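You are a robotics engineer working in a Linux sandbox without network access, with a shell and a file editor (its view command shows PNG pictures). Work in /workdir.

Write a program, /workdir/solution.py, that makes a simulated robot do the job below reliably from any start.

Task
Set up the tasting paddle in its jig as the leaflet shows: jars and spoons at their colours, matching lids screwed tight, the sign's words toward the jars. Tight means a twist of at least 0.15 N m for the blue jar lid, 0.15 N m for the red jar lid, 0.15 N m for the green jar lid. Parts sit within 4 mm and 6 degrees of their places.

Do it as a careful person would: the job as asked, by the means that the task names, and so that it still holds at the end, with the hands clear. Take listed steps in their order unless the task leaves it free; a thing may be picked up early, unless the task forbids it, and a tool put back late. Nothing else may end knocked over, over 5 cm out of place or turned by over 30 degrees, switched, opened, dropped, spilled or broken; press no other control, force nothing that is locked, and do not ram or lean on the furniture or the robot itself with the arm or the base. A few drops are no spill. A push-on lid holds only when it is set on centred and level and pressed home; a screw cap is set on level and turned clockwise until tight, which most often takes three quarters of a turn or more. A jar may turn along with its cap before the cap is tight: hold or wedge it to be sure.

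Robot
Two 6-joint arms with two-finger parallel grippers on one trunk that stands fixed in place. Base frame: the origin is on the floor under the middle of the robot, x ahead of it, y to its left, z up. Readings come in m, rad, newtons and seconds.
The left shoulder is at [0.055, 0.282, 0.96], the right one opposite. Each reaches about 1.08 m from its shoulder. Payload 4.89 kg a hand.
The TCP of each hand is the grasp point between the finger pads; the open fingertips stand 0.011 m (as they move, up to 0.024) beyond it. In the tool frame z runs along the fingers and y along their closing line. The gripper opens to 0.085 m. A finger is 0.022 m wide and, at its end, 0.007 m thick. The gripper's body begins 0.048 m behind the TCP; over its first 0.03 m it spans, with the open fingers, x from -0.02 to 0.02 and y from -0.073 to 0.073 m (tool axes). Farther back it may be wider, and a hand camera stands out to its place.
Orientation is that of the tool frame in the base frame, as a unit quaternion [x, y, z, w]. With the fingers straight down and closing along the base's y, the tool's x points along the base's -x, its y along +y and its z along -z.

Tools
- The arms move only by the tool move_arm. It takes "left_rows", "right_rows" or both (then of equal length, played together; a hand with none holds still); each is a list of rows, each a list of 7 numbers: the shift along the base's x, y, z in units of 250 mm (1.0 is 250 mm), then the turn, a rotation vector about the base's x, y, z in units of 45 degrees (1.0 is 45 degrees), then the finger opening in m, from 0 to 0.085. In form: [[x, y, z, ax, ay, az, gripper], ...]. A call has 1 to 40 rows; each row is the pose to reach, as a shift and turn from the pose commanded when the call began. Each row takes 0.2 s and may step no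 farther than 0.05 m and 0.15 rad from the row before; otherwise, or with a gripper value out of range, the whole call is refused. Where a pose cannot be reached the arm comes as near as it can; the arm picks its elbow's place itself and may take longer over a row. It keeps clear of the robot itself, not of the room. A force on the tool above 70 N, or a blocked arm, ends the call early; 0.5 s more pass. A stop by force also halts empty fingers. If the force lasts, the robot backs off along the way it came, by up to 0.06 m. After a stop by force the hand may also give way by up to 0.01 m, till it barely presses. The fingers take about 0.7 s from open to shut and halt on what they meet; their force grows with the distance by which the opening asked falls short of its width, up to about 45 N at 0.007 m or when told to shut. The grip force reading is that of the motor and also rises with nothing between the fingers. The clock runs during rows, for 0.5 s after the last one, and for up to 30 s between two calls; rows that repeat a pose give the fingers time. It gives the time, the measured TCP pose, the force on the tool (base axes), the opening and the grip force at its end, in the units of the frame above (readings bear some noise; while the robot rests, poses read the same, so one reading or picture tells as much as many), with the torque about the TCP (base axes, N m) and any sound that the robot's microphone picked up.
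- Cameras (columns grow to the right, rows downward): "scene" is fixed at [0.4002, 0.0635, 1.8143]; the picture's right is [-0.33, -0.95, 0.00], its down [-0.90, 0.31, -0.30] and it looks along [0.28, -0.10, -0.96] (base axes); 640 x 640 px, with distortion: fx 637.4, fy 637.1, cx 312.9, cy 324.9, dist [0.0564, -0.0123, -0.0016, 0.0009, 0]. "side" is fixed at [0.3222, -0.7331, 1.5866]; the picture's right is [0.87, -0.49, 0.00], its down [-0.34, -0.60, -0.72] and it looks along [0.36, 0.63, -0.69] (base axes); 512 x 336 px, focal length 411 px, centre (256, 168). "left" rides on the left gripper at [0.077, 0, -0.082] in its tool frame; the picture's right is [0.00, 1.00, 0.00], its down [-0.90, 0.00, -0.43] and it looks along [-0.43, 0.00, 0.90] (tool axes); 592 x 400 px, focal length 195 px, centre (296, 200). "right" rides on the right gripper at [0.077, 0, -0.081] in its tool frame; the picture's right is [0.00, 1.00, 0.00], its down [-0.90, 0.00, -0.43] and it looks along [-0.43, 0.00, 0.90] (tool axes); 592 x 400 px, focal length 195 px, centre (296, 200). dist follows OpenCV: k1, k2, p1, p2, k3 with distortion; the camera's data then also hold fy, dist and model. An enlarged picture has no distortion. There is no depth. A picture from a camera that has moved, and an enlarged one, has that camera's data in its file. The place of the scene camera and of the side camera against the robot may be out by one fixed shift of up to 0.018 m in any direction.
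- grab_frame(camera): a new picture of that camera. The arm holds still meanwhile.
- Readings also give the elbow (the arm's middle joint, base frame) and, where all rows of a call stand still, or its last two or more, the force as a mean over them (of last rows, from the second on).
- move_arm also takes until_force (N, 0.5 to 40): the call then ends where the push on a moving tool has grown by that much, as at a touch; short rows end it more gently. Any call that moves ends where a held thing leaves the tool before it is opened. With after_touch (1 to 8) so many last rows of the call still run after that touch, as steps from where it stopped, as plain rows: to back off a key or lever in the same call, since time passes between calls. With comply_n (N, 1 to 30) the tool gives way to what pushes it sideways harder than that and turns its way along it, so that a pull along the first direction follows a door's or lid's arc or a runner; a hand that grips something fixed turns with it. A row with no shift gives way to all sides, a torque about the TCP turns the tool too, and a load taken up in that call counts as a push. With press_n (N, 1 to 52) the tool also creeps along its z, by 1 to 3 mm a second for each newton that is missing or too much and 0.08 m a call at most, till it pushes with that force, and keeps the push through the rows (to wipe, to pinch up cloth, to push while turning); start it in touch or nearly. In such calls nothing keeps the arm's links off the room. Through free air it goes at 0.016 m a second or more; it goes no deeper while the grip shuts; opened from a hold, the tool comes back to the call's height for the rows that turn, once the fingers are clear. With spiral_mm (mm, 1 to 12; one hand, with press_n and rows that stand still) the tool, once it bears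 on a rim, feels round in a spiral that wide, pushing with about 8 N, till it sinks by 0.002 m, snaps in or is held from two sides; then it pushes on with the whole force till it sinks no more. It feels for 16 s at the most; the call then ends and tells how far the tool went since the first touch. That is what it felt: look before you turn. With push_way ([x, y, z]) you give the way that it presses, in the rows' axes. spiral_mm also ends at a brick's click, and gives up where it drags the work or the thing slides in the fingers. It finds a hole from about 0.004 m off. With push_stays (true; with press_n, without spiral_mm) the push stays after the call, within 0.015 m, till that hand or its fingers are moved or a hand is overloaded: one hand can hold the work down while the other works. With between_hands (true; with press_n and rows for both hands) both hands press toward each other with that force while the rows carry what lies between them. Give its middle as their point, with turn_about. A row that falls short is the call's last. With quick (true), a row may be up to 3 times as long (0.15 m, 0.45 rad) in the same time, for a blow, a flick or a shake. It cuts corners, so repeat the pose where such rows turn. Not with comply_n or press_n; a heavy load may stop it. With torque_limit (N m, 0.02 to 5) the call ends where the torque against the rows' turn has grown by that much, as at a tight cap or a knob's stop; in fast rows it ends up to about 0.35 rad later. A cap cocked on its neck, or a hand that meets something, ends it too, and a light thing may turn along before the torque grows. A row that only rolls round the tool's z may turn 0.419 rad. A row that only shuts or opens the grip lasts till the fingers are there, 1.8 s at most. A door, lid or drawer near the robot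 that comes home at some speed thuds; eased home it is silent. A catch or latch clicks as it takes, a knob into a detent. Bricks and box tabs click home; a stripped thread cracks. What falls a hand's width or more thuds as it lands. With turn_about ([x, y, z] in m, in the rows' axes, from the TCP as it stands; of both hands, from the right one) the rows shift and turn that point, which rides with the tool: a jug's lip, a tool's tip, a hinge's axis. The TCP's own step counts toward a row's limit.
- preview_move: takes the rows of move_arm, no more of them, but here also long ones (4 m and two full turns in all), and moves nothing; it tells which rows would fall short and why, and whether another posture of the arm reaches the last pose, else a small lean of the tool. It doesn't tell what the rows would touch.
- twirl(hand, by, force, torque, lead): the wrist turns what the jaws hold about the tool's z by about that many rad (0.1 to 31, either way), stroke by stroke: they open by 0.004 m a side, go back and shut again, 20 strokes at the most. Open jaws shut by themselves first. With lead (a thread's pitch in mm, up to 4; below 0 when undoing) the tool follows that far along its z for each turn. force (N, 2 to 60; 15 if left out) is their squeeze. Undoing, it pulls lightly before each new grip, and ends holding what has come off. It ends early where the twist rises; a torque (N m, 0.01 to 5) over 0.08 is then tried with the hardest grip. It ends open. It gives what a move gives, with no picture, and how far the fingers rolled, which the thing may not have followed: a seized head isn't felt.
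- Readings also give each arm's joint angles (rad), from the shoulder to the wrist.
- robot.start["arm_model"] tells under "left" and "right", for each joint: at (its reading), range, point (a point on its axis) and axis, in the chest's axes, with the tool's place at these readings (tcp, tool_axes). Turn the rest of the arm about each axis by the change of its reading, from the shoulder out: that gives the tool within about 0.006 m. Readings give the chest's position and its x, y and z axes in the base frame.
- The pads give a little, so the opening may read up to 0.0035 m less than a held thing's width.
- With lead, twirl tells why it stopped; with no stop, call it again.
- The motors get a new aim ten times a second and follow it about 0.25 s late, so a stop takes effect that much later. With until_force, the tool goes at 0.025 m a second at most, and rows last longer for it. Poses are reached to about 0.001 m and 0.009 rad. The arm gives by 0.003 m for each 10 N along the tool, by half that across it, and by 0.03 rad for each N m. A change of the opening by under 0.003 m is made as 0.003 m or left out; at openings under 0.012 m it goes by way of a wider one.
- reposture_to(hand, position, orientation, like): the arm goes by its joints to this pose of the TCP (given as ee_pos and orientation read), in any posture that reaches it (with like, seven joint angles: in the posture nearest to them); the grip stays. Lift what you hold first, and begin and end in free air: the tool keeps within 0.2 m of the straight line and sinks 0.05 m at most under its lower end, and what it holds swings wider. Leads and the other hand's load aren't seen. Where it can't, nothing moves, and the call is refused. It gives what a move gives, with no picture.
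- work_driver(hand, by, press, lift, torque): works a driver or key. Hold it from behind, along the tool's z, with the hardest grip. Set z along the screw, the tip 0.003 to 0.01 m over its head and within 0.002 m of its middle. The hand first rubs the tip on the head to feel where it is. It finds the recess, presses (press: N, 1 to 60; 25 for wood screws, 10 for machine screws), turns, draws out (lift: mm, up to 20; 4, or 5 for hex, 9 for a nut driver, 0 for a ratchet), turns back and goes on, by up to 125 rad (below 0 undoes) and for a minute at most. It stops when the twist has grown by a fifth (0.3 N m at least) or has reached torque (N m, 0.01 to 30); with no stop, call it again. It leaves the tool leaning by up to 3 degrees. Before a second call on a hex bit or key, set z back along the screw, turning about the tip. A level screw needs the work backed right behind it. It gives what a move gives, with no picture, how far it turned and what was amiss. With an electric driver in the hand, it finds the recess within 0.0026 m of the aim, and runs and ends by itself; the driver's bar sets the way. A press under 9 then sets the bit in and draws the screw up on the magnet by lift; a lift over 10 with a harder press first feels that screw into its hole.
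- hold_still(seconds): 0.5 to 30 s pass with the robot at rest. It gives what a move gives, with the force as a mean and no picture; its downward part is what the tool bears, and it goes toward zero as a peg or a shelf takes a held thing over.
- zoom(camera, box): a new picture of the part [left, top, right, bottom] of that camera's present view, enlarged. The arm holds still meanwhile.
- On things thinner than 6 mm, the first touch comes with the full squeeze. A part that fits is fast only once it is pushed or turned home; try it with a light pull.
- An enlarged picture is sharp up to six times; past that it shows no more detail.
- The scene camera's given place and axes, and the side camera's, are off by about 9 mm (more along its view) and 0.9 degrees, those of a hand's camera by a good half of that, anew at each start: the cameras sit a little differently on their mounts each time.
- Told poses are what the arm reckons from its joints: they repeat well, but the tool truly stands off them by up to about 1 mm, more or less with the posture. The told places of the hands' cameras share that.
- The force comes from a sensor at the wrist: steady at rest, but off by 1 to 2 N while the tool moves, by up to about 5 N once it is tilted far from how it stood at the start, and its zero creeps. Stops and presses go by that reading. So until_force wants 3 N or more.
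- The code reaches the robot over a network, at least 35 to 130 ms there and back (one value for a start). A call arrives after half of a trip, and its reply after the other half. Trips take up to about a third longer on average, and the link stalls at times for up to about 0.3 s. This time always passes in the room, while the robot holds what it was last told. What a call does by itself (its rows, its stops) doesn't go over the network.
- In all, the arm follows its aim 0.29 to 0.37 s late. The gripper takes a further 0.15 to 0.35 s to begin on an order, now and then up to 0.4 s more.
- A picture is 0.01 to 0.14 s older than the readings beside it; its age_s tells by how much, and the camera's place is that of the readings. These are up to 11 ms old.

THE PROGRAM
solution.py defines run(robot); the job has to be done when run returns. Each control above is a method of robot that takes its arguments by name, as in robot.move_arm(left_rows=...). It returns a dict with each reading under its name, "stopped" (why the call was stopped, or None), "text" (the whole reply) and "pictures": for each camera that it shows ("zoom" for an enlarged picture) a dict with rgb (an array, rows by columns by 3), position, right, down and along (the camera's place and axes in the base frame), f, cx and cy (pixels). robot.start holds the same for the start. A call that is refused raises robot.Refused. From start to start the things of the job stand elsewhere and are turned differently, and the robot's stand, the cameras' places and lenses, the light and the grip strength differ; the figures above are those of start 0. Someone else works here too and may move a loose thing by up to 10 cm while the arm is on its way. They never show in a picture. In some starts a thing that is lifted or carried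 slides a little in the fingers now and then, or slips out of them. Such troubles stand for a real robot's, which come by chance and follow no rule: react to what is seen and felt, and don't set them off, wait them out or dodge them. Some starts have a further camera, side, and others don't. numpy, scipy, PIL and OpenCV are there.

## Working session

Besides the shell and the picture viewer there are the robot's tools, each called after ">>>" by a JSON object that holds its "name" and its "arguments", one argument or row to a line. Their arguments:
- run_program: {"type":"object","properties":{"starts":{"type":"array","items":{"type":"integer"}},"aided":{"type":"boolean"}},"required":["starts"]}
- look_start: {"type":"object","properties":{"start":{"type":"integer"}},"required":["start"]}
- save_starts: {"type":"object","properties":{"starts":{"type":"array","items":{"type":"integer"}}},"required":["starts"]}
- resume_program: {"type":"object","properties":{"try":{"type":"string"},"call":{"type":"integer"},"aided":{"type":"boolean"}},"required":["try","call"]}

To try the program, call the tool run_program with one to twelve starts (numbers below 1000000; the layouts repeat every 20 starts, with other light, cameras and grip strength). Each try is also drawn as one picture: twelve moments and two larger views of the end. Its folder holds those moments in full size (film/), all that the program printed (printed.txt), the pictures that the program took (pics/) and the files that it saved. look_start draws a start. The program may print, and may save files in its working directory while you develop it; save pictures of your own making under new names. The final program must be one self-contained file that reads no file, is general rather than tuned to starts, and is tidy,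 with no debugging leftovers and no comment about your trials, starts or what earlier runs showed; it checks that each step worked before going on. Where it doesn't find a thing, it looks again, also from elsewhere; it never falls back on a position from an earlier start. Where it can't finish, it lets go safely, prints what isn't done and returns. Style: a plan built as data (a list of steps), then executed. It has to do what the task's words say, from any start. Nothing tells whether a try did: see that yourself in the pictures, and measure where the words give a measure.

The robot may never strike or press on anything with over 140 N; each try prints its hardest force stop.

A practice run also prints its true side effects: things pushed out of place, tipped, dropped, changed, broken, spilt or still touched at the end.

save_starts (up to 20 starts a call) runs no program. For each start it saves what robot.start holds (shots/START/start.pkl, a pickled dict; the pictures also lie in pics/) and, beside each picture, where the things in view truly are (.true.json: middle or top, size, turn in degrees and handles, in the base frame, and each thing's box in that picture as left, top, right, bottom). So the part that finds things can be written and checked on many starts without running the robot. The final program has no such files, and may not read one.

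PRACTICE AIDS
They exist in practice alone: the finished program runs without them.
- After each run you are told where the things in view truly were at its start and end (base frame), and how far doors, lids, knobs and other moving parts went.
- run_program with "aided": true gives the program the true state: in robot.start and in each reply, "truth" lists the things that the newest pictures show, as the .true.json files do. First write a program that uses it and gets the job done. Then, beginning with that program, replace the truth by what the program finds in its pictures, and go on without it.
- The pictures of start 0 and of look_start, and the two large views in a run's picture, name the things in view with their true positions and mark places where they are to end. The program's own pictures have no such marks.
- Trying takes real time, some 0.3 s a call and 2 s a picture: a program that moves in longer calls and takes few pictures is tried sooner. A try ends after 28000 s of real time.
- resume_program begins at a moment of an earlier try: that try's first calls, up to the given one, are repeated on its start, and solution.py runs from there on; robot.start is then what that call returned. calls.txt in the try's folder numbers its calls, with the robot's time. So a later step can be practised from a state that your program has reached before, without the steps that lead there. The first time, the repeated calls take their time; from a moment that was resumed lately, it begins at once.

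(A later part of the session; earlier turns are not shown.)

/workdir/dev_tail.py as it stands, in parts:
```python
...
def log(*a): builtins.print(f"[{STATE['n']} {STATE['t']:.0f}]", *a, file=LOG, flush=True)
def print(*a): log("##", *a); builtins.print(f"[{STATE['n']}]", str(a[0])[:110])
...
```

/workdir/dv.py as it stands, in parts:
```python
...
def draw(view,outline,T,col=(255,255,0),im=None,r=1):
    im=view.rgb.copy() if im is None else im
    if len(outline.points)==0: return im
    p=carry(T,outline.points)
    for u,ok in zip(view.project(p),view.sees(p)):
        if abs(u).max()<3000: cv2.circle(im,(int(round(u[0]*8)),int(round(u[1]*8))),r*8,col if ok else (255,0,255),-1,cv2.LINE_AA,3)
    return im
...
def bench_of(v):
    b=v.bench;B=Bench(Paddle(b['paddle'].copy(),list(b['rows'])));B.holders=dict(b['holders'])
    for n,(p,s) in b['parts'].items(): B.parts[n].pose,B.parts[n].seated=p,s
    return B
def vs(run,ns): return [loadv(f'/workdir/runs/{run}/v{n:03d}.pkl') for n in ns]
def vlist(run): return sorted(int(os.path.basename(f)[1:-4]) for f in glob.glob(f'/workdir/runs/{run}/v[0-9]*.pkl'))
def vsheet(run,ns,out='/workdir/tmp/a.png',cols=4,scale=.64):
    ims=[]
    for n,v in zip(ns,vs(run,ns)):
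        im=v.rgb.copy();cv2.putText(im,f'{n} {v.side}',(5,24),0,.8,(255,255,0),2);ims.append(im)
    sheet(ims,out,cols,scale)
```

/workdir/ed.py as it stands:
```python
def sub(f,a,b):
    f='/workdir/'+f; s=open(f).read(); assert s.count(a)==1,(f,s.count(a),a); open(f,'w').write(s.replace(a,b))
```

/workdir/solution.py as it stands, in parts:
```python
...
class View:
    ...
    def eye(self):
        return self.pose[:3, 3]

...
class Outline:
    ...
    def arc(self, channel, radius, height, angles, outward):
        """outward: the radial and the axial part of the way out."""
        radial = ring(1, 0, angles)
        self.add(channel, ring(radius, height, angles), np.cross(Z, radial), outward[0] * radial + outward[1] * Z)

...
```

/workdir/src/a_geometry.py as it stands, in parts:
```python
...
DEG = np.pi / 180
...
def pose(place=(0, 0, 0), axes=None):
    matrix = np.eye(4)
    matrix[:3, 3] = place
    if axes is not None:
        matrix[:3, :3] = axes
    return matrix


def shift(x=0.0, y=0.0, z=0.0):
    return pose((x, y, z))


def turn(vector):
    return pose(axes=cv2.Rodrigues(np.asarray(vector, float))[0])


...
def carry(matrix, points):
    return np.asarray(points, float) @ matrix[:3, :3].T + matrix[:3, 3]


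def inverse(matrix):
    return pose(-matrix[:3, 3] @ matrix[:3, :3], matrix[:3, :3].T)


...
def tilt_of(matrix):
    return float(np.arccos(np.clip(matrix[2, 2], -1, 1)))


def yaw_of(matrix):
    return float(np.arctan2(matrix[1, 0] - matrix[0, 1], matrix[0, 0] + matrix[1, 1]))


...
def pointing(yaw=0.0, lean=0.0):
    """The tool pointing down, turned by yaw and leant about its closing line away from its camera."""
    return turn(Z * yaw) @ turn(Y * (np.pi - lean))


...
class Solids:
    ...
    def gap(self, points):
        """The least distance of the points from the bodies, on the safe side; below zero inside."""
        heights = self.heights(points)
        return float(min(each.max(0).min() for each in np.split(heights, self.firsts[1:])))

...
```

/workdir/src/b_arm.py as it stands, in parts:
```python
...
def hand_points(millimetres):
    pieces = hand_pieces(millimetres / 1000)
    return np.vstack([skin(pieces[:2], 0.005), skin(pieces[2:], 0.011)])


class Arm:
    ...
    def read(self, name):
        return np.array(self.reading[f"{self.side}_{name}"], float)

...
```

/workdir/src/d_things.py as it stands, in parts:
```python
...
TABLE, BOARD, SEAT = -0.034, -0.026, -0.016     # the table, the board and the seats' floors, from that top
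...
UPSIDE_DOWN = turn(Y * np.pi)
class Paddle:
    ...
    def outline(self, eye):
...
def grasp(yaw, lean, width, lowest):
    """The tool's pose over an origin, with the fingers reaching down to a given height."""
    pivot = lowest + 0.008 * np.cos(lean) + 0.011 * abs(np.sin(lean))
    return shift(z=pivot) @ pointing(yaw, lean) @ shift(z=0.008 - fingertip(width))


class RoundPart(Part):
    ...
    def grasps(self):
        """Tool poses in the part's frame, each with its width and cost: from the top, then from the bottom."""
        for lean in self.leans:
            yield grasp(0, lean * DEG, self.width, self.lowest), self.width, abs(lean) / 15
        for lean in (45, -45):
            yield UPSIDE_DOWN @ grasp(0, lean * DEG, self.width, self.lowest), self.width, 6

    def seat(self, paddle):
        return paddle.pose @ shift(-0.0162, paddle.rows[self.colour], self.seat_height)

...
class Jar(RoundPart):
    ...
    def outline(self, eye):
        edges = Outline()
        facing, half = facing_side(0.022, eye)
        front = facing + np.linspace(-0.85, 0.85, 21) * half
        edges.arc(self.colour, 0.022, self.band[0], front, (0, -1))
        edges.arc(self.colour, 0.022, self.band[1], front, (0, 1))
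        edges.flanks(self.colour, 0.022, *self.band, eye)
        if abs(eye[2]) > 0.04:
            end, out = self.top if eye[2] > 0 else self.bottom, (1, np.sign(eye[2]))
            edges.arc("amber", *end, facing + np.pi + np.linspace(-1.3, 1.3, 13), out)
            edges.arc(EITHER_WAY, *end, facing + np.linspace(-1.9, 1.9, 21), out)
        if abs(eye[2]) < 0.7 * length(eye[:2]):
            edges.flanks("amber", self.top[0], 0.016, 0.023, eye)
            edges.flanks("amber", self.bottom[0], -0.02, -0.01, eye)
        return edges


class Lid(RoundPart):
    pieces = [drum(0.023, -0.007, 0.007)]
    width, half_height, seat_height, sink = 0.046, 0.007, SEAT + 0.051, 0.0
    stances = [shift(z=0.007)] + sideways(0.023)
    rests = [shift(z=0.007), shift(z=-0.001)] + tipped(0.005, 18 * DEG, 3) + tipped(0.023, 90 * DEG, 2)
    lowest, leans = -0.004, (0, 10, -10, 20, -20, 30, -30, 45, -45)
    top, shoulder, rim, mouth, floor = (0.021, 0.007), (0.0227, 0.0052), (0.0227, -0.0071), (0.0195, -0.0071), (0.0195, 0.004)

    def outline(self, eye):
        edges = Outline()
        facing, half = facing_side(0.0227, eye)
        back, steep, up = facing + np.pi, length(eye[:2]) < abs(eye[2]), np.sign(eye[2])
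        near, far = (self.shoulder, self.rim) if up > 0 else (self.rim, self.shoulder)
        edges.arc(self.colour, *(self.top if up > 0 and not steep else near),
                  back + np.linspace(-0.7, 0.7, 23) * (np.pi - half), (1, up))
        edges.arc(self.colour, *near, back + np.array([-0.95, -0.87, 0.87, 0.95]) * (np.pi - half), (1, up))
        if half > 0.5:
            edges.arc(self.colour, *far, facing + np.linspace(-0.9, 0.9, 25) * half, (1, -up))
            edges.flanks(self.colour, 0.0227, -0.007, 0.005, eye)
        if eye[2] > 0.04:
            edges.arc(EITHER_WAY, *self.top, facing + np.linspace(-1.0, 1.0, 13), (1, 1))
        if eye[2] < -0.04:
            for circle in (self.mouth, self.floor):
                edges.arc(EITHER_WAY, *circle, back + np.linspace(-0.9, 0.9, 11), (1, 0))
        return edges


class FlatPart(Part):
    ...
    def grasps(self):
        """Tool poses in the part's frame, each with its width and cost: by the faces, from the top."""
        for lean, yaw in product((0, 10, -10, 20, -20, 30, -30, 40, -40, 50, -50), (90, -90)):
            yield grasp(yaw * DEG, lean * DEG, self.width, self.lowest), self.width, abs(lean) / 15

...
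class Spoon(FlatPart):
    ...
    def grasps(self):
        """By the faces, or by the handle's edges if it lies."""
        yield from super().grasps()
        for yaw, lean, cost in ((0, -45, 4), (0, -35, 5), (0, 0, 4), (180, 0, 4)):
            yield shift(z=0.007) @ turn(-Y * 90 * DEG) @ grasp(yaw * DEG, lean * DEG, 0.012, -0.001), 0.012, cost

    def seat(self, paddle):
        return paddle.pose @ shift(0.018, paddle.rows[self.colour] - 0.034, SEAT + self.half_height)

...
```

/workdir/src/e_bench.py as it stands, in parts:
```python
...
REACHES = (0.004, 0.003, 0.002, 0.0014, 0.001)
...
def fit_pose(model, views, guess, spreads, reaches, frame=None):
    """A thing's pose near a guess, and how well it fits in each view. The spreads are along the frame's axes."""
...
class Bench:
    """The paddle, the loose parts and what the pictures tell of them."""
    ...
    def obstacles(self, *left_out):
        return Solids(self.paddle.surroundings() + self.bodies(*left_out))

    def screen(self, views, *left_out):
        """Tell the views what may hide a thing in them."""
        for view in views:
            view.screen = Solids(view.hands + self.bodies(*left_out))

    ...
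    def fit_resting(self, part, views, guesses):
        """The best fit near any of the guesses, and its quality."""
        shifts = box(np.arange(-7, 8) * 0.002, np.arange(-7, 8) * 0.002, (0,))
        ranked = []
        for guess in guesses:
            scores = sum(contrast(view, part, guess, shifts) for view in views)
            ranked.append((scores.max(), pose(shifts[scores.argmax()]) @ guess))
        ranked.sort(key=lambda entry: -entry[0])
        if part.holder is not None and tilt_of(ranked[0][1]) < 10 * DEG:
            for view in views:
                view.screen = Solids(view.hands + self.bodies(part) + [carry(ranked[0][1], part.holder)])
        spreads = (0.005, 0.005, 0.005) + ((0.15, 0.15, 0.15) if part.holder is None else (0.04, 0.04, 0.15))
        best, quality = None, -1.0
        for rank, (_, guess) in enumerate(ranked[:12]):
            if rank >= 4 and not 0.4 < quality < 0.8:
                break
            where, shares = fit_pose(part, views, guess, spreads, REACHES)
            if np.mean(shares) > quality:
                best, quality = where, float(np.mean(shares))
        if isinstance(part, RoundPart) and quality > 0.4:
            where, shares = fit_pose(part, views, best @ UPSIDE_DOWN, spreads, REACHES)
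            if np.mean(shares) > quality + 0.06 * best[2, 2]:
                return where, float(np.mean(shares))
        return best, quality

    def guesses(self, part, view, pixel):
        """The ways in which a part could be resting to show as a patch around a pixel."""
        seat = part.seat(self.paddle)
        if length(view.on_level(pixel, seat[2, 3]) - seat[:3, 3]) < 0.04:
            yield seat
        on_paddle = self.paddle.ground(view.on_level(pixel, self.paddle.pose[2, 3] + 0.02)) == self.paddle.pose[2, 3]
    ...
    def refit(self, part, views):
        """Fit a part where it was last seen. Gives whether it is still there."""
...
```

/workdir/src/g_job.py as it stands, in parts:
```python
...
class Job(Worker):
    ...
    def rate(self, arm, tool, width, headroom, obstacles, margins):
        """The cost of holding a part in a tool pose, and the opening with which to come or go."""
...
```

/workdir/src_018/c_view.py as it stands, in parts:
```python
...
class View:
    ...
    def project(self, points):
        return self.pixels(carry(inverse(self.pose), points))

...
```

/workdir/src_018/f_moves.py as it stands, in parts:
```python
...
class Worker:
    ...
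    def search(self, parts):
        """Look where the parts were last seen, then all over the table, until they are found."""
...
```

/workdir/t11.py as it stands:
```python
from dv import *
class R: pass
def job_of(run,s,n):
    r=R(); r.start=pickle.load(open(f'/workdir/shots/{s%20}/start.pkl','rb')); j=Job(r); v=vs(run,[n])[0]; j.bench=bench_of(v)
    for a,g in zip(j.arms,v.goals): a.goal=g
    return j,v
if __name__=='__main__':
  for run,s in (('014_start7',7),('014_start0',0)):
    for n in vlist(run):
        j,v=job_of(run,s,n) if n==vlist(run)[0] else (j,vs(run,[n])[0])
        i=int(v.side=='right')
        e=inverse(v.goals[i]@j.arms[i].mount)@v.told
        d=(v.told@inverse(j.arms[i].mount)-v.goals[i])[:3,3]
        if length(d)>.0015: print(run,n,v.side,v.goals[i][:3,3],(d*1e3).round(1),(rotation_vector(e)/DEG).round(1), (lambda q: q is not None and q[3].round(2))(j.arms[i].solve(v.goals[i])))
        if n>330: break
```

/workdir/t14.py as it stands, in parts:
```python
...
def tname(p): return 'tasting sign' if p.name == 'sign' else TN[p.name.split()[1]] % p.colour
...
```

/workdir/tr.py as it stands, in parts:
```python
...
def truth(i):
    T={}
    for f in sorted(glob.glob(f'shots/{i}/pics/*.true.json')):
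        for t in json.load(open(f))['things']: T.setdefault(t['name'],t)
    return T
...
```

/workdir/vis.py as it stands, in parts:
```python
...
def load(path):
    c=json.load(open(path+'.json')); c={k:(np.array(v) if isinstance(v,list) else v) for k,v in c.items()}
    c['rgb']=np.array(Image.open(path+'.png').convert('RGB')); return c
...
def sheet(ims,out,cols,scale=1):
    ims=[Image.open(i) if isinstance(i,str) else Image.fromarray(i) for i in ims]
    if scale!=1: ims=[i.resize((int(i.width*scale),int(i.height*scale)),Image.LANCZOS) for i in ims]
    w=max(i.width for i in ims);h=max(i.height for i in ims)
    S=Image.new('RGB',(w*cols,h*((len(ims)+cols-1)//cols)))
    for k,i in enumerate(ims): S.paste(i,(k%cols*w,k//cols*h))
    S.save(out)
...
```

```bash
cd /workdir && cat > t25.py <<'EOF'
from t11 import *
import re
run,s='018_start28',8
L=open(f'runs/{run}/log.txt').read()
for name in ('blue spoon','red spoon','green spoon'):
    n=int(re.search(r'\[(\d+) \d+\] route '+name,L)[1])
    j,v=job_of(run,s,[k for k in vlist(run) if k<=n][-1]); B=j.bench; part=B.parts[name]
    print(name, 'paddle',B.paddle.pose[:3,3],yaw_of(B.paddle.pose)/DEG, 'spoon at',part.pose[:3,3], yaw_of(part.pose)/DEG)
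    part.pose=B.paddle.pose@shift(-.13,-.22,BOARD+.003)@turn(Z*-90*DEG)@turn(Y*np.pi/2)
    ob=B.obstacles(part)
    for lab,where in (('start',part.pose),('seat',part.seat(B.paddle)),('seat180',part.seat(B.paddle)@turn(Z*np.pi))):
        for k,(tool,w,c) in list(enumerate(part.grasps()))[-4:]:
            T=where@tool
            print(lab,k,'yaw',round(yaw_of(T@inverse(pointing()))/DEG),'z',T[:3,2].round(2),'gap',round(ob.gap(carry(T,hand_points(12))),4),[np.round(j.rate(a,T,w,part.headroom,ob,(.005,))[0],1) for a in j.arms])
EOF
python t25.py; cat shots/0/pics/*scene.true.json | python -c "
import json,sys
d=json.load(sys.stdin)
for t in (d if isinstance(d,list) else d.get('things',d)): print(t)" | cut -c1-330
```

```text
blue spoon paddle [0.6596 0.0749 0.7746] 0.21629137625540604 spoon at [ 0.7128 -0.245   0.799 ] 6.785726604926767
start 22 yaw -90 z [-0.    0.71 -0.71] gap 0.002 [np.float64(inf), np.float64(1.6)]
start 23 yaw -90 z [-0.    0.57 -0.82] gap 0.002 [np.float64(1.7), np.float64(1.6)]
start 24 yaw -90 z [ 0. -0. -1.] gap 0.002 [np.float64(1.6), np.float64(1.6)]
start 25 yaw 90 z [-0.  0. -1.] gap 0.002 [np.float64(1.6), np.float64(1.6)]
seat 22 yaw 0 z [ 0.71  0.   -0.71] gap -0.0023 [np.float64(inf), np.float64(inf)]
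seat 23 yaw 0 z [ 0.82  0.   -0.57] gap -0.0025 [np.float64(inf), np.float64(inf)]
seat 24 yaw 0 z [1. 0. 0.] gap -0.0255 [np.float64(inf), np.float64(inf)]
seat 25 yaw -180 z [ 1.  0. -0.] gap -0.0127 [np.float64(inf), np.float64(inf)]
seat180 22 yaw -180 z [-0.71 -0.   -0.71] gap -0.0372 [np.float64(inf), np.float64(inf)]
seat180 23 yaw -180 z [-0.82 -0.   -0.57] gap -0.0512 [np.float64(inf), np.float64(inf)]
seat180 24 yaw -180 z [-1. -0.  0.] gap -0.0814 [np.float64(inf), np.float64(inf)]
seat180 25 yaw 0 z [-1. -0. -0.] gap -0.0816 [np.float64(inf), np.float64(inf)]
red spoon paddle [0.6596 0.0749 0.7746] 0.21629137625540604 spoon at [ 0.7134 -0.1246  0.7991] -4.596931416249443
start 22 yaw -90 z [-0.    0.71 -0.71] gap 0.002 [np.float64(inf), np.float64(1.6)]
start 23 yaw -90 z [-0.    0.57 -0.82] gap 0.002 [np.float64(1.7), np.float64(1.6)]
start 24 yaw -90 z [ 0. -0. -1.] gap 0.002 [np.float64(1.6), np.float64(1.6)]
start 25 yaw 90 z [-0.  0. -1.] gap 0.002 [np.float64(1.6), np.float64(1.6)]
seat 22 yaw 0 z [ 0.71  0.   -0.71] gap -0.0023 [np.float64(inf), np.float64(inf)]
seat 23 yaw 0 z [ 0.82  0.   -0.57] gap -0.0025 [np.float64(inf), np.float64(inf)]
seat 24 yaw 0 z [1. 0. 0.] gap -0.0255 [np.float64(inf), np.float64(inf)]
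seat 25 yaw -180 z [ 1.  0. -0.] gap -0.0127 [np.float64(inf), np.float64(inf)]
seat180 22 yaw -180 z [-0.71 -0.   -0.71] gap -0.0372 [np.float64(inf), np.float64(inf)]
seat180 23 yaw -180 z [-0.82 -0.   -0.57] gap -0.0512 [np.float64(inf), np.float64(inf)]
seat180 24 yaw -180 z [-1. -0.  0.] gap -0.0814 [np.float64(inf), np.float64(inf)]
seat180 25 yaw 0 z [-1. -0. -0.] gap -0.0816 [np.float64(inf), np.float64(inf)]
green spoon paddle [0.6596 0.0749 0.7746] 0.21629137625540604 spoon at [ 0.7137 -0.1837  0.7979] 2.87931524820111
start 22 yaw -90 z [-0.    0.71 -0.71] gap 0.002 [np.float64(inf), np.float64(1.6)]
start 23 yaw -90 z [-0.    0.57 -0.82] gap 0.002 [np.float64(1.7), np.float64(1.6)]
start 24 yaw -90 z [ 0. -0. -1.] gap 0.002 [np.float64(1.6), np.float64(1.6)]
start 25 yaw 90 z [-0.  0. -1.] gap 0.002 [np.float64(1.6), np.float64(1.6)]
seat 22 yaw 0 z [ 0.71  0.   -0.71] gap -0.0023 [np.float64(inf), np.float64(inf)]
seat 23 yaw 0 z [ 0.82  0.   -0.57] gap -0.0025 [np.float64(inf), np.float64(inf)]
seat 24 yaw 0 z [1. 0. 0.] gap -0.0255 [np.float64(inf), np.float64(inf)]
seat 25 yaw -180 z [ 1.  0. -0.] gap -0.0127 [np.float64(inf), np.float64(inf)]
seat180 22 yaw -180 z [-0.71 -0.   -0.71] gap -0.0372 [np.float64(inf), np.float64(inf)]
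seat180 23 yaw -180 z [-0.82 -0.   -0.57] gap -0.0512 [np.float64(inf), np.float64(inf)]
seat180 24 yaw -180 z [-1. -0.  0.] gap -0.0814 [np.float64(inf), np.float64(inf)]
seat180 25 yaw 0 z [-1. -0. -0.] gap -0.0816 [np.float64(inf), np.float64(inf)]
{'name': 'blue sample jar', 'centre': [0.776, 0.119, 0.773], 'size': [0.044, 0.044, 0.05], 'yaw': -9.0, 'tilt': 0, 'foot_top_z': [0.748, 0.798], 'box': [179, 287, 209, 319]}
{'name': 'blue tasting spoon', 'centre': [0.863, -0.395, 0.798], 'size': [0.024, 0.006, 0.099], 'yaw': -90.0, 'tilt': 2, 'foot_top_z': [0.748, 0.847], 'box': [450, 141, 470, 169]}
{'name': 'red sample jar', 'centre': [0.698, 0.276, 0.773], 'size': [0.044, 0.044, 0.05], 'yaw': 3.0, 'tilt': 0, 'foot_top_z': [0.748, 0.798], 'box': [98, 362, 133, 393]}
{'name': 'red tasting spoon', 'centre': [0.863, -0.275, 0.798], 'size': [0.024, 0.006, 0.099], 'yaw': -90.0, 'tilt': 2, 'foot_top_z': [0.748, 0.847], 'box': [388, 164, 403, 190]}
{'name': 'green sample jar', 'centre': [0.605, 0.158, 0.769], 'size': [0.044, 0.044, 0.05], 'yaw': 115.0, 'tilt': 13, 'foot_top_z': [0.738, 0.8], 'box': [188, 392, 217, 421]}
{'name': 'green tasting spoon', 'centre': [0.863, -0.335, 0.798], 'size': [0.024, 0.006, 0.099], 'yaw': -90.0, 'tilt': 2, 'foot_top_z': [0.748, 0.847], 'box': [419, 153, 437, 179]}
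{'name': 'tasting sign', 'centre': [0.883, 0.185, 0.8], 'size': [0.09, 0.005, 0.105], 'yaw': -90.0, 'tilt': 2, 'foot_top_z': [0.748, 0.853], 'box': [97, 230, 165, 270]}
{'name': 'blue jar lid', 'centre': [0.626, -0.222, 0.755], 'size': [0.046, 0.046, 0.014], 'yaw': -86.0, 'tilt': 0, 'foot_top_z': [0.748, 0.762], 'box': [400, 305, 429, 333]}
{'name': 'red jar lid', 'centre': [0.667, -0.386, 0.755], 'size': [0.046, 0.046, 0.014], 'yaw': 18.0, 'tilt': 0, 'foot_top_z': [0.748, 0.762], 'box': [479, 253, 508, 280]}
{'name': 'green jar lid', 'centre': [0.745, -0.268, 0.755], 'size': [0.046, 0.046, 0.014], 'yaw': -4.0, 'tilt': 0, 'foot_top_z': [0.748, 0.762], 'box': [399, 236, 427, 263]}
{'name': 'walnut paddle', 'centre': [0.81, -0.075, 0.761], 'size': [0.27, 0.13, 0.026], 'yaw': -90.0, 'tilt': 0, 'foot_top_z': [0.748, 0.774], 'box': [212, 193, 380, 309]}
{'name': 'tasting board', 'centre': [0.775, -0.075, 0.752], 'size': [0.72, 0.3, 0.024], 'yaw': -90.0, 'tilt': 0, 'foot_top_z': [0.74, 0.764], 'box': [79, 136, 528, 424]}
```

View /workdir/start0/pics/000_scene.png

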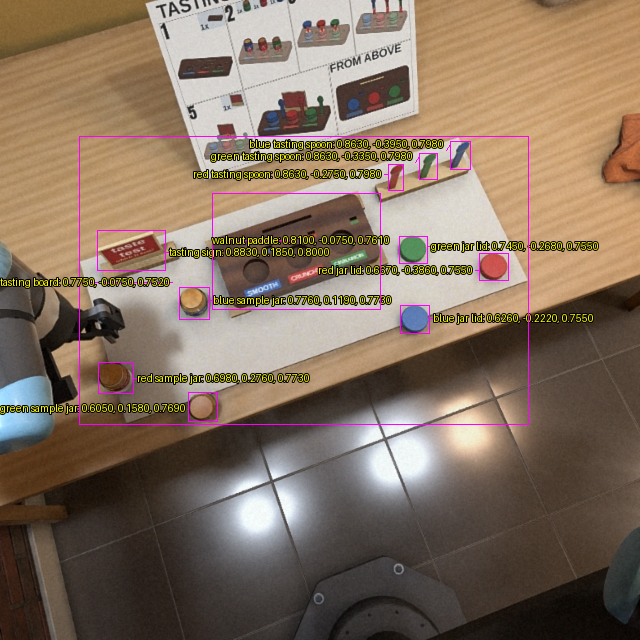

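```bash
cd /workdir && cat t14.py t23.py && grep -n "lid" runs/017_start18/log.txt | sed -n 1,40p | cut -c1-170
```

```text
# fit quality of every part in view over saved pairs
from t11 import *
import collections
TN = {'jar': '%s sample jar', 'lid': '%s jar lid', 'spoon': '%s tasting spoon'}
def tname(p): return 'tasting sign' if p.name == 'sign' else TN[p.name.split()[1]] % p.colour
def pairs(run,top=10**9):
    ns=[n for n in vlist(run) if n<top]
    for a,b in zip(ns,ns[1:]):
        if b-a==2:
            V=vs(run,(a,b))
            if V[0].side==V[1].side and V[1].bench and not any(V[1].loads): yield V
if __name__=='__main__':
  res=collections.defaultdict(list)
  for run in sys.argv[1:]:
    last=0
    for V in pairs(run,135):
        if V[0].n<30 or V[0].n<=last: continue
        last=V[1].n
        B=bench_of(V[1])
        for part in B.parts.values():
            t=V[1].truth.get(tname(part))
            if t is None or part.seated: continue
            c=np.array(t['centre'])
            if length(c-part.seat(B.paddle)[:3,3])<.02: continue
            B.screen(V,part)
            if min(B.shown(part,v,pose(c)) for v in V)<.7: continue
            part.pose=pose(c+[.003,-.003,0])
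            g=[part.pose]+([] if part.holder is not None else [pose(part.pose[:3,3],r[:3,:3]) for r in part.rests[1:]])
            w,q=B.fit_resting(part,V,g); e=length(w[:3,3]-c)*1e3; dt=abs(tilt_of(w)/DEG-t['tilt'])
            res[part.name].append((q,e,dt))
            if q<.62 or e>5 or dt>7: print(run,V[0].n,part.name,round(q,2),round(e,1),round(tilt_of(w)/DEG),t['tilt'])
  for k,v in sorted(res.items()):
    v=np.array(v); print(k,len(v),'q min/med',v[:,0].min().round(2),np.median(v[:,0]).round(2),'e med/max',np.median(v[:,1]).round(1),v[:,1].max().round(1),'tilt',np.median(v[:,2]).round(1),v[:,2].max().round(1))
from t11 import *
import re
flip=shift(z=.0009)@turn(Y*np.pi)@shift(z=-.0009)
for run in sys.argv[1:]:
    L=open(f'runs/{run}/log.txt').read().split('\n'); al=vlist(run)
    for l in L:
        m=re.match(r'\[(\d+) \d+\] (route|confirm) (\w+ jar)',l)
        if not m: continue
        n=int(m[1]); ns=[k for k in al if k<=n][-2:]; V=vs(run,ns); nxt=vs(run,[[k for k in al if k>n][0]])[0]; B=bench_of(nxt); part=B.parts[m[3]]
        if m[2]=='confirm':
            for v in V: B.anchor(v)
        B.screen(V,part); t=V[1].truth[part.colour+' sample jar']; out=[]
        for g in (part.pose,part.pose@flip):
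            w,s=fit_pose(part,V,g,(.005,)*3+(.15,)*3,REACHES); out.append(f"{np.round(s,2)} {((w[:3,3]-t['centre'])*1e3).round(1)} tilt {tilt_of(w)/DEG:.0f}")
        print(run[4:],m[2][:4],m[3][:5],t['tilt'],*out,sep=' | ')
8:[65 106]   at red lid [ 0.737 -0.198  0.756] err [-0.3  2.   1.1] tilt 0.3/0
10:[65 106]   at green lid [ 0.7   -0.115  0.756] err [-1.1  1.8  1.2] tilt 1.1/0
15:[81 141]   at red lid [ 0.737 -0.198  0.756] err [0.1 2.  1.3] tilt 0.7/0
16:[81 141]   at green lid [ 0.701 -0.114  0.756] err [-0.   2.6  1.1] tilt 0.8/0
18:[81 141]   at blue lid [ 0.571 -0.147  0.758] err [-0.5  2.7  3.6] tilt 13.3/19
58:[184 334]   at blue lid [ 0.57  -0.149  0.759] err [-1.3  1.5  4.6] tilt 1.8/19
59:[184 334] route blue lid right lean 0 pick yaw 0 place yaw 0 open 0.064 direct
64:[197 359]   held blue lid shift [0.3 1.6 0.1] rot [ -0.1 -22.4   0. ] [0.743 0.155 0.831] err [-0.8  1.3  1.3] tilt 22.4/19 [0.74 0.76]
67:[200 361]   held blue lid shift [-1.2 -0.6  0.9] rot [-0.2  4.  -0. ] [0.743 0.153 0.829] err [-0.4  1.3 -0.6] tilt 11.5/12 [0.67 0.81]
70:[203 363]   held blue lid shift [ 0.2 -0.1  0.2] rot [-0.2 -0.3 -0. ] [0.742 0.153 0.829] err [-0.2  0.5  0.2] tilt 11.4/12 [0.82 0.77]
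73:[206 365]   held blue lid shift [ 0.2  0.2 -0.3] rot [-0.1  0.2 -0. ] [0.74  0.152 0.829] err [-0.5  1.   0.2] tilt 10.7/11 [0.82 0.79]
81:[217 396] ## blue lid: it slipped out of the fingers
83:[236 432]   at red lid [ 0.737 -0.198  0.756] err [-0.4  1.9  1. ] tilt 0.8/0
84:[236 432]   at green lid [ 0.7   -0.115  0.756] err [-1.1  1.8  1.1] tilt 1.3/0
88:[244 446]   at blue lid [0.721 0.114 0.785] err [ 1.2 -0.1  4.3] tilt 3.0/180
89:[250 455]   at blue lid [0.72  0.115 0.783] err [0.4 0.5 2.5] tilt 3.2/180
90:[250 455] route blue lid left lean 0 pick yaw -90 place yaw 0 open 0.064 direct
95:[263 486]   held blue lid shift [ 0.2  1.4 -0.7] rot [ 0.   0.4 -0. ] [0.743 0.155 0.832] err [-0.7  1.1  1.1] tilt 0.4/180 [0.87 0.62]
103:[276 524]   held blue lid shift [ 0.2 -0.6 -0.1] rot [-0.2  0.9 -0. ] [0.743 0.153 0.831] err [-0.6  1.1  1.4] tilt 0.9/180 [0.84 0.76]
111:[289 561]   held blue lid shift [-0.4 -0.  -0.2] rot [ 0.2  0.1 -0. ] [0.744 0.154 0.832] err [-0.1  1.7  0.5] tilt 0.2/180 [0.89 0.72]
116:[296 592] ## blue lid: it did not go into its seat
119:[308 617]   at blue lid [0.72  0.115 0.784] err [0.3 0.1 2.9] tilt 3.1/180
120:[308 617] route blue lid left lean 0 pick yaw -90 place yaw 0 open 0.064 direct
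125:[321 647]   held blue lid shift [ 0.2  0.6 -0.8] rot [0.1 0.7 0. ] [0.743 0.154 0.832] err [0.3 1.3 1.2] tilt 0.7/180 [0.89 0.78]
133:[334 685]   held blue lid shift [0.5 0.2 0. ] rot [-0.1 -0.2 -0. ] [0.743 0.154 0.831] err [-1.   0.9  1.3] tilt 0.2/179 [0.89 0.75]
141:[347 722]   held blue lid shift [-0.3 -0.3  0.4] rot [-0.1  0.3 -0. ] [0.744 0.153 0.831] err [-0.2  1.4  1. ] tilt 0.4/180 [0.89 0.78]
146:[354 753] ## blue lid: it did not go into its seat
149:[366 777]   at blue lid [0.72  0.115 0.784] err [0.2 0.4 2.9] tilt 3.3/180
150:[366 777] route blue lid left lean 0 pick yaw -90 place yaw 0 open 0.064 direct
155:[379 808]   held blue lid shift [ 1.2  0.4 -0.3] rot [0.2 1.4 0. ] [0.742 0.154 0.832] err [0.3 1.1 0.6] tilt 1.4/180 [0.87 0.79]
163:[392 845]   held blue lid shift [-0.1  0.2 -0.7] rot [-0.1 -0.2 -0. ] [0.744 0.154 0.832] err [-0.4  0.9  1.1] tilt 0.2/179 [0.89 0.72]
171:[405 882]   held blue lid shift [0.4 0.2 0.7] rot [ 0.  -0.2 -0. ] [0.743 0.154 0.831] err [-0.9  0.9  1.7] tilt 0.2/179 [0.89 0.76]
176:[412 914] ## blue lid: it did not go into its seat
179:[424 938]   at blue lid [0.72  0.115 0.784] err [0.1 0.1 2.6] tilt 3.3/180
180:[424 938] route blue lid left lean 0 pick yaw -90 place yaw 0 open 0.064 direct
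185:[437 968]   held blue lid shift [ 1.1  0.4 -0.4] rot [-0.1  1.1 -0. ] [0.742 0.154 0.832] err [-0.6  1.1  0.8] tilt 1.1/180 [0.87 0.78]
193:[450 1006]   held blue lid shift [-0.1  0.3 -0.3] rot [ 0.1 -0.6 -0. ] [0.744 0.154 0.832] err [-0.4  1.   1.7] tilt 0.6/179 [0.87 0.78]
201:[463 1043]   held blue lid shift [-0.1 -0.2  0.9] rot [-0.   0.3 -0. ] [0.744 0.154 0.831] err [-0.4  1.6  1.5] tilt 0.3/179 [0.89 0.81]
206:[470 1074] ## blue lid: it did not go into its seat
209:[482 1099]   at blue lid [0.72  0.115 0.784] err [-0.1  0.7  2.6] tilt 3.2/180
```

```bash
cd /workdir && python - <<'EOF'
from dv import *
print([n for n in vlist('017_start18') if 230<n<290])
vsheet('017_start18',[247,250],cols=2,scale=1.2)
EOF
```

```text
[233, 236, 241, 244, 247, 250, 254, 262, 263, 275, 276, 288, 289]
```

View /workdir/tmp/a.png

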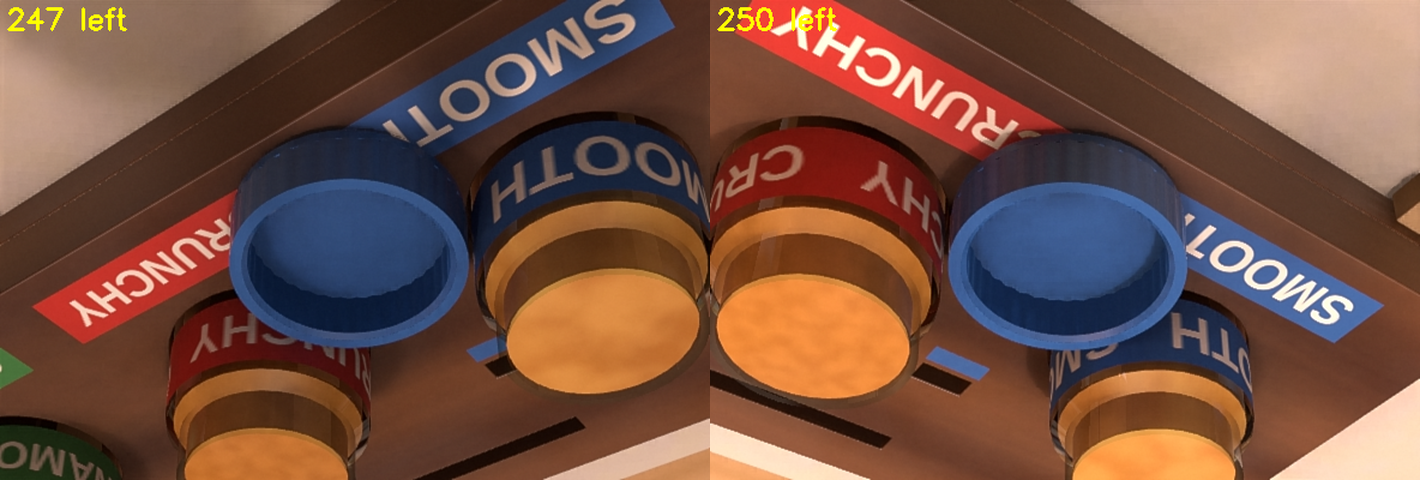

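```bash
cd /workdir && cat > t26.py <<'EOF'
from t11 import *
V=vs('017_start18',[247,250]); B=bench_of(V[1]); part=B.parts['blue lid']; B.screen(V,part); t=V[1].truth['blue jar lid']; print(t)
ims=[]
for g in (pose(t['centre']),pose(t['centre'])@UPSIDE_DOWN):
    w,s=fit_pose(part,V,g,(.005,)*3+(.15,)*3,REACHES); print(s,(w[:3,3]-t['centre'])*1e3,tilt_of(w)/DEG)
    ims+=[draw(v,part.outline(carry(inverse(w),v.eye)),w) for v in V]
sheet(ims,'tmp/a.png',2,1.1)
for a,b in ((241,244),(247,250)):
    V=vs('017_start18',[a,b]); B.screen(V,part); part.pose=pose(np.array(t['centre'])+[.002,.002,0]); print(B.refit(part,V),part.pose[:3,2:])
EOF
python t26.py
```

```text
{'name': 'blue jar lid', 'centre': [0.72, 0.114, 0.781], 'size': [0.046, 0.046, 0.014], 'yaw': 127.0, 'tilt': 180, 'foot_top_z': [0.774, 0.788]}
[np.float64(0.7166666666666667), np.float64(0.6)] [0.1543 0.4521 1.8327] 7.065765924042631
[np.float64(0.7906976744186046), np.float64(0.6506024096385542)] [0.6092 0.3725 0.4403] 177.05779836333312
True [[-0.0833  0.7217]
 [ 0.1058  0.114 ]
 [ 0.9909  0.7841]]
True [[-0.123   0.7202]
 [ 0.0015  0.1145]
 [ 0.9924  0.7828]]
```

View /workdir/tmp/a.png

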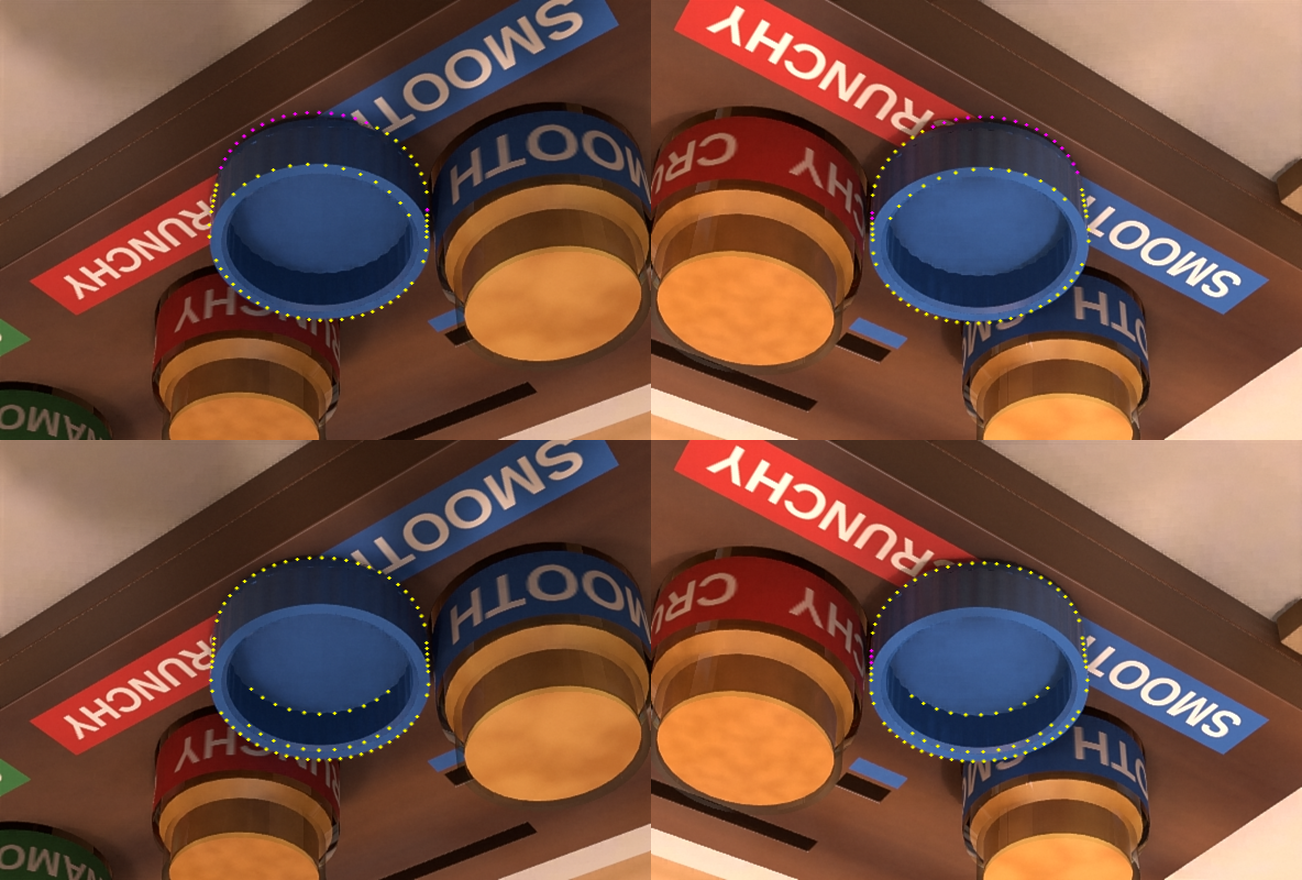

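```bash
cd /workdir && python - <<'EOF'
from ed import sub
sub('src/d_things.py','''        if eye[2] > 0.04:
            edges.arc(EITHER_WAY, *self.top, facing + np.linspace(-1.0, 1.0, 13), (1, 1))
        if eye[2] < -0.04:
            for circle in (self.mouth, self.floor):
                edges.arc(EITHER_WAY, *circle, back + np.linspace(-0.9, 0.9, 11), (1, 0))
''','''        if abs(eye[2]) > 0.04:
            edges.arc(EITHER_WAY, *(self.top if up > 0 else self.rim), facing + np.linspace(-1.0, 1.0, 13), (1, up))
        if eye[2] < -0.04:
            for circle in (self.mouth, self.floor):
                edges.arc(EITHER_WAY, *circle, back + np.linspace(-0.9, 0.9, 17), (1, 0))
''')
EOF
cat > t26.py <<'EOF'
from t11 import *
V=vs('017_start18',[247,250]); B=bench_of(V[1]); part=B.parts['blue lid']; B.screen(V,part); t=V[1].truth['blue jar lid']
for r in (.0195,.02,.0205,.021):
  for h in (.003,.004,.005):
    Lid.mouth,Lid.floor=(r,-.0071),(r,h)
    w,s=fit_pose(part,V,pose(t['centre'])@UPSIDE_DOWN,(.005,)*3+(.15,)*3,REACHES); print(r,h,np.round(s,2),((w[:3,3]-t['centre'])*1e3).round(1),round(tilt_of(w)/DEG,1))
EOF
python t26.py
```

```text
0.0195 0.003 [0.72 0.72] [0.5 0.5 0.1] 179.4
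0.0195 0.004 [0.79 0.68] [0.5 0.4 0.7] 178.5
0.0195 0.005 [0.73 0.59] [0.8 0.3 0.5] 177.2
0.02 0.003 [0.72 0.71] [ 0.4  0.5 -0.2] 179.7
0.02 0.004 [0.79 0.68] [0.6 0.4 0.6] 178.9
0.02 0.005 [0.82 0.77] [0.4 0.4 0.9] 178.0
0.0205 0.003 [0.72 0.66] [ 0.4  0.6 -0.5] 179.0
0.0205 0.004 [0.61 0.68] [0.5 0.5 0.3] 179.4
0.0205 0.005 [0.84 0.75] [0.5 0.4 0.7] 178.4
0.021 0.003 [0.71 0.59] [ 0.4  0.7 -0.7] 178.4
0.021 0.004 [0.59 0.59] [0.4 0.5 0.1] 179.9
0.021 0.005 [0.83 0.69] [0.7 0.4 0.5] 178.7
```

```bash
cd /workdir && python - <<'EOF'
from ed import sub
sub('src/d_things.py','''    top, shoulder, rim, mouth, floor = (0.021, 0.007), (0.0227, 0.0052), (0.0227, -0.0071), (0.0195, -0.0071), (0.0195, 0.004)
''','''    top, shoulder, rim = (0.021, 0.007), (0.0227, 0.0052), (0.0227, -0.0071)    # radius and height of its outer edges
    mouth, floor = (0.0202, -0.0071), (0.0202, 0.0048)                          # and of its inner ones
''')
sub('src/e_bench.py','''        if isinstance(part, RoundPart) and quality > 0.4:
            where, shares = fit_pose(part, views, best @ UPSIDE_DOWN, spreads, REACHES)
            if np.mean(shares) > quality + 0.06 * best[2, 2]:
                return where, float(np.mean(shares))
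        return best, quality
''','''        if isinstance(part, RoundPart) and quality > 0.4:
            where, shares = fit_pose(part, views, best @ UPSIDE_DOWN, spreads, REACHES)
            return max((best, quality), (where, float(np.mean(shares))), key=lambda fit: self.evidence(part, views, *fit))
        return best, quality

    @staticmethod
    def evidence(part, views, where, quality):
        """By how many points the edges met outnumber those missed, with a bonus for standing upright."""
        count = np.mean([len(part.outline(carry(inverse(where), view.eye)).points) for view in views])
        return count * (2 * quality - 1) + 4 * where[2, 2]
''')
sub('src/d_things.py','''        """By the faces, or by the handle's edges if it lies."""
        yield from super().grasps()
        for yaw, lean, cost in ((0, -45, 4), (0, -35, 5), (0, 0, 4), (180, 0, 4)):
            yield shift(z=0.007) @ turn(-Y * 90 * DEG) @ grasp(yaw * DEG, lean * DEG, 0.012, -0.001), 0.012, cost
''','''        """By the faces, or by the edges of the bowl or the handle if it lies."""
        yield from super().grasps()
        for z, width, yaw, lean in ((0.029, 0.024, 0, -45), (0.027, 0.024, 0, -35), (0, 0.012, 0, 0), (0, 0.012, 180, 0)):
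            yield shift(z=z) @ turn(-Y * 90 * DEG) @ grasp(yaw * DEG, lean * DEG, width, -0.001), width, 4
''')
EOF
cat > t26.py <<'EOF'
from t11 import *
ev=Bench.evidence
def e(part,views,w,q):
    r=ev(part,views,w,q); print('  ',round(tilt_of(w)/DEG),round(q,2),round(r,1)); return r
Bench.evidence=staticmethod(e)
for a,b in ((241,244),(247,250)):
    V=vs('017_start18',[a,b]); B=bench_of(V[1]); part=B.parts['blue lid']; t=V[1].truth['blue jar lid']; B.screen(V,part); part.pose=pose(np.array(t['centre'])+[.002,.002,0]); print(B.refit(part,V),part.pose[:3,2:].T)
EOF
python t26.py; (python t14.py 018_start20 018_start22 018_start23 018_start24 018_start25 018_start27 017_start18 017_start16 > tmp/o1.txt &  python t14.py 018_start28 018_start33 018_start36 018_start37 018_start38 018_start39 017_start1 017_start10 > tmp/o2.txt; wait; cat tmp/o1.txt tmp/o2.txt)
```

```text
   8 0.72 37.7
   177 0.72 44.7
True [[ 0.      0.     -1.    ]
 [ 0.7203  0.1145  0.7814]]
   6 0.68 31.9
   178 0.79 61.0
True [[ 0.      0.     -1.    ]
 [ 0.7205  0.1144  0.7814]]
```

```bash
cd /workdir && python t24.py 2>&1 | grep -A4 spoon
```

```text
018_start27 blue spoon [ 0.83 -0.2   0.75] [ 1. -0.  0.]
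    right 24 6.3 pick 0 0 place 90 0 [0.725 0.074 0.752] [0. 1. 0.] False 0.8 s
    left 23 5.1 pick 90 35 place 0 55 [0.878 0.067 0.808] [0. 0. 1.] True 0.1 s
018_start27 blue spoon [ 0.83 -0.2   0.75] [0.5 0.9 0. ]
    right 24 6.6 pick 60 0 place 90 0 [0.725 0.074 0.752] [0. 1. 0.] False 0.8 s
    left 23 5.1 pick 90 35 place 0 55 [0.878 0.067 0.808] [0. 0. 1.] True 0.1 s
018_start27 blue spoon [ 0.83 -0.2   0.75] [-1.  0.  0.]
    right 25 6.3 pick 0 0 place 90 0 [0.725 0.074 0.752] [-0. -1.  0.] False 0.8 s
    left 23 5.1 pick -90 35 place 0 55 [0.878 0.067 0.808] [0. 0. 1.] True 0.1 s
018_start27 blue spoon [ 0.83 -0.2   0.75] [-0. -1.  0.]
    right 23 5.1 pick -90 35 place 0 55 [0.878 0.067 0.808] [0. 0. 1.] True 0.2 s
018_start28 green jar [0.53 0.32 0.77] [1. 0. 0.]
    left 9 3.7 pick 0 35 place 0 55 [ 0.644 -0.003  0.784] [0. 0. 1.] True 0.3 s
018_start28 green jar [0.53 0.32 0.77] [0.5 0.9 0. ]
--
018_start28 blue spoon [ 0.63 -0.15  0.75] [1. 0. 0.]
    right 24 6.3 pick 0 0 place -90 0 [0.524 0.124 0.752] [ 0. -1.  0.] False 0.8 s
    left 23 5.1 pick -90 35 place 0 55 [0.677 0.119 0.808] [0. 0. 1.] True 0.1 s
018_start28 blue spoon [ 0.63 -0.15  0.75] [0.5 0.9 0. ]
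    right 24 6.6 pick 60 0 place -90 0 [0.524 0.124 0.752] [ 0. -1.  0.] False 0.8 s
    left 23 5.1 pick -90 35 place 0 55 [0.677 0.119 0.808] [0. 0. 1.] True 0.1 s
018_start28 blue spoon [ 0.63 -0.15  0.75] [-1. -0.  0.]
    right 25 6.3 pick 0 0 place -90 0 [0.524 0.124 0.752] [-0.  1.  0.] False 0.7 s
    left 23 5.1 pick 90 35 place 0 55 [0.677 0.119 0.808] [0. 0. 1.] True 0.1 s
018_start28 blue spoon [ 0.63 -0.15  0.75] [ 0. -1.  0.]
    right 23 5.1 pick -90 35 place 0 55 [0.677 0.119 0.808] [0. 0. 1.] True 0.2 s
```

```bash
cd /workdir && sed -i 's/if b-a==2:/if b-a==3:/; s/pairs(run,135)/pairs(run,260)/' t14.py && (python t14.py 018_start20 018_start22 018_start23 018_start24 018_start25 018_start27 017_start18 017_start16 > tmp/o1.txt &  python t14.py 018_start28 018_start33 018_start36 018_start37 018_start38 018_start39 017_start1 017_start10 > tmp/o2.txt; wait; cat tmp/o1.txt tmp/o2.txt)
```

```text
018_start20 70 green lid 0.53 9.4 6 0
018_start20 78 green spoon 0.58 1.8 1 2
018_start22 64 red jar 0.73 6.4 6 0
018_start22 72 blue lid 0.75 1.5 179 0
018_start27 72 blue lid 0.65 4.0 5 20
018_start27 72 red lid 0.78 5.1 2 0
blue jar 23 q min/med 0.66 0.76 e med/max 1.9 3.5 tilt 0.7 1.4
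blue lid 13 q min/med 0.65 0.86 e med/max 1.4 4.0 tilt 2.2 178.6
blue spoon 10 q min/med 0.69 0.84 e med/max 2.3 4.3 tilt 1.7 2.2
green jar 17 q min/med 0.64 0.77 e med/max 1.5 2.7 tilt 0.8 3.3
green lid 18 q min/med 0.53 0.73 e med/max 2.0 9.4 tilt 2.0 6.4
green spoon 11 q min/med 0.58 0.9 e med/max 1.8 4.0 tilt 0.9 1.7
red jar 24 q min/med 0.73 0.82 e med/max 1.9 6.4 tilt 0.7 6.3
red lid 23 q min/med 0.65 0.81 e med/max 1.6 5.1 tilt 1.5 5.8
red spoon 11 q min/med 0.71 0.93 e med/max 1.9 4.4 tilt 0.3 1.7
sign 12 q min/med 0.76 1.0 e med/max 2.6 4.9 tilt 0.3 0.9
018_start33 54 blue jar 0.54 4.8 5 0
blue jar 27 q min/med 0.54 0.76 e med/max 2.0 4.8 tilt 0.7 5.1
blue lid 11 q min/med 0.63 0.9 e med/max 1.0 2.0 tilt 2.3 4.5
blue spoon 8 q min/med 0.81 0.83 e med/max 1.7 3.5 tilt 1.6 1.8
green jar 15 q min/med 0.7 0.79 e med/max 1.6 3.1 tilt 0.6 1.7
green lid 13 q min/med 0.68 0.75 e med/max 1.6 2.4 tilt 1.7 3.7
green spoon 8 q min/med 0.65 0.87 e med/max 1.3 3.1 tilt 0.5 1.6
red jar 25 q min/med 0.64 0.83 e med/max 1.7 3.4 tilt 0.8 2.9
red lid 19 q min/med 0.74 0.83 e med/max 1.4 3.4 tilt 1.6 3.0
red spoon 8 q min/med 0.91 0.96 e med/max 1.3 2.8 tilt 0.4 0.6
sign 10 q min/med 0.71 1.0 e med/max 2.5 3.6 tilt 0.4 1.1
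```

```bash
cd /workdir && cat > t27.py <<'EOF'
from t14 import *
ims=[]
for run,n,name in (('018_start22',72,'blue lid'),('018_start27',72,'blue lid'),('018_start20',70,'green lid')):
    V=vs(run,(n,n+3)); B=bench_of(V[1]); part=B.parts[name]; t=V[1].truth[tname(part)]; c=np.array(t['centre']); B.screen(V,part)
    part.pose=pose(c+[.003,-.003,0]); g=[part.pose]+[pose(part.pose[:3,3],r[:3,:3]) for r in part.rests[1:]]
    w,q=B.fit_resting(part,V,g)
    w2,s2=fit_pose(part,V,w@UPSIDE_DOWN,(.005,)*3+(.15,)*3,REACHES)
    print(run,t,q,B.evidence(part,V,w,q),s2,B.evidence(part,V,w2,np.mean(s2)))
    for v in V:
        u=v.project(c).astype(int); x0,y0=np.clip(u-50,0,v.size-100)
        for im in (v.rgb,draw(v,part.outline(carry(inverse(w),v.eye)),w,r=0)):
            ims.append(cv2.resize(im[y0:y0+100,x0:x0+100],(300,300),interpolation=cv2.INTER_CUBIC))
sheet(ims,'tmp/a.png',4,1)
EOF
python t27.py
```

```text
018_start22 {'name': 'blue jar lid', 'centre': [0.685, 0.002, 0.755], 'size': [0.046, 0.046, 0.014], 'yaw': 178.0, 'tilt': 0, 'foot_top_z': [0.748, 0.762]} 0.7522522522522522 52.001210517820574 [np.float64(0.7012987012987013), np.float64(0.7272727272727273)] 36.998377361931055
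018_start27 {'name': 'blue jar lid', 'centre': [0.673, -0.194, 0.755], 'size': [0.046, 0.046, 0.014], 'yaw': 0.0, 'tilt': 20, 'foot_top_z': [0.74, 0.769]} 0.6493506493506493 26.98425786328397 [np.float64(0.5855855855855856), np.float64(0.4594594594594595)] 1.1165579574822084
018_start20 {'name': 'green jar lid', 'centre': [0.745, -0.268, 0.755], 'size': [0.046, 0.046, 0.014], 'yaw': -4.0, 'tilt': 0, 'foot_top_z': [0.748, 0.762]} 0.5267857142857143 8.10014130803798 [np.float64(0.5204081632653061), np.float64(0.4144144144144144)] -11.192864335468979
```

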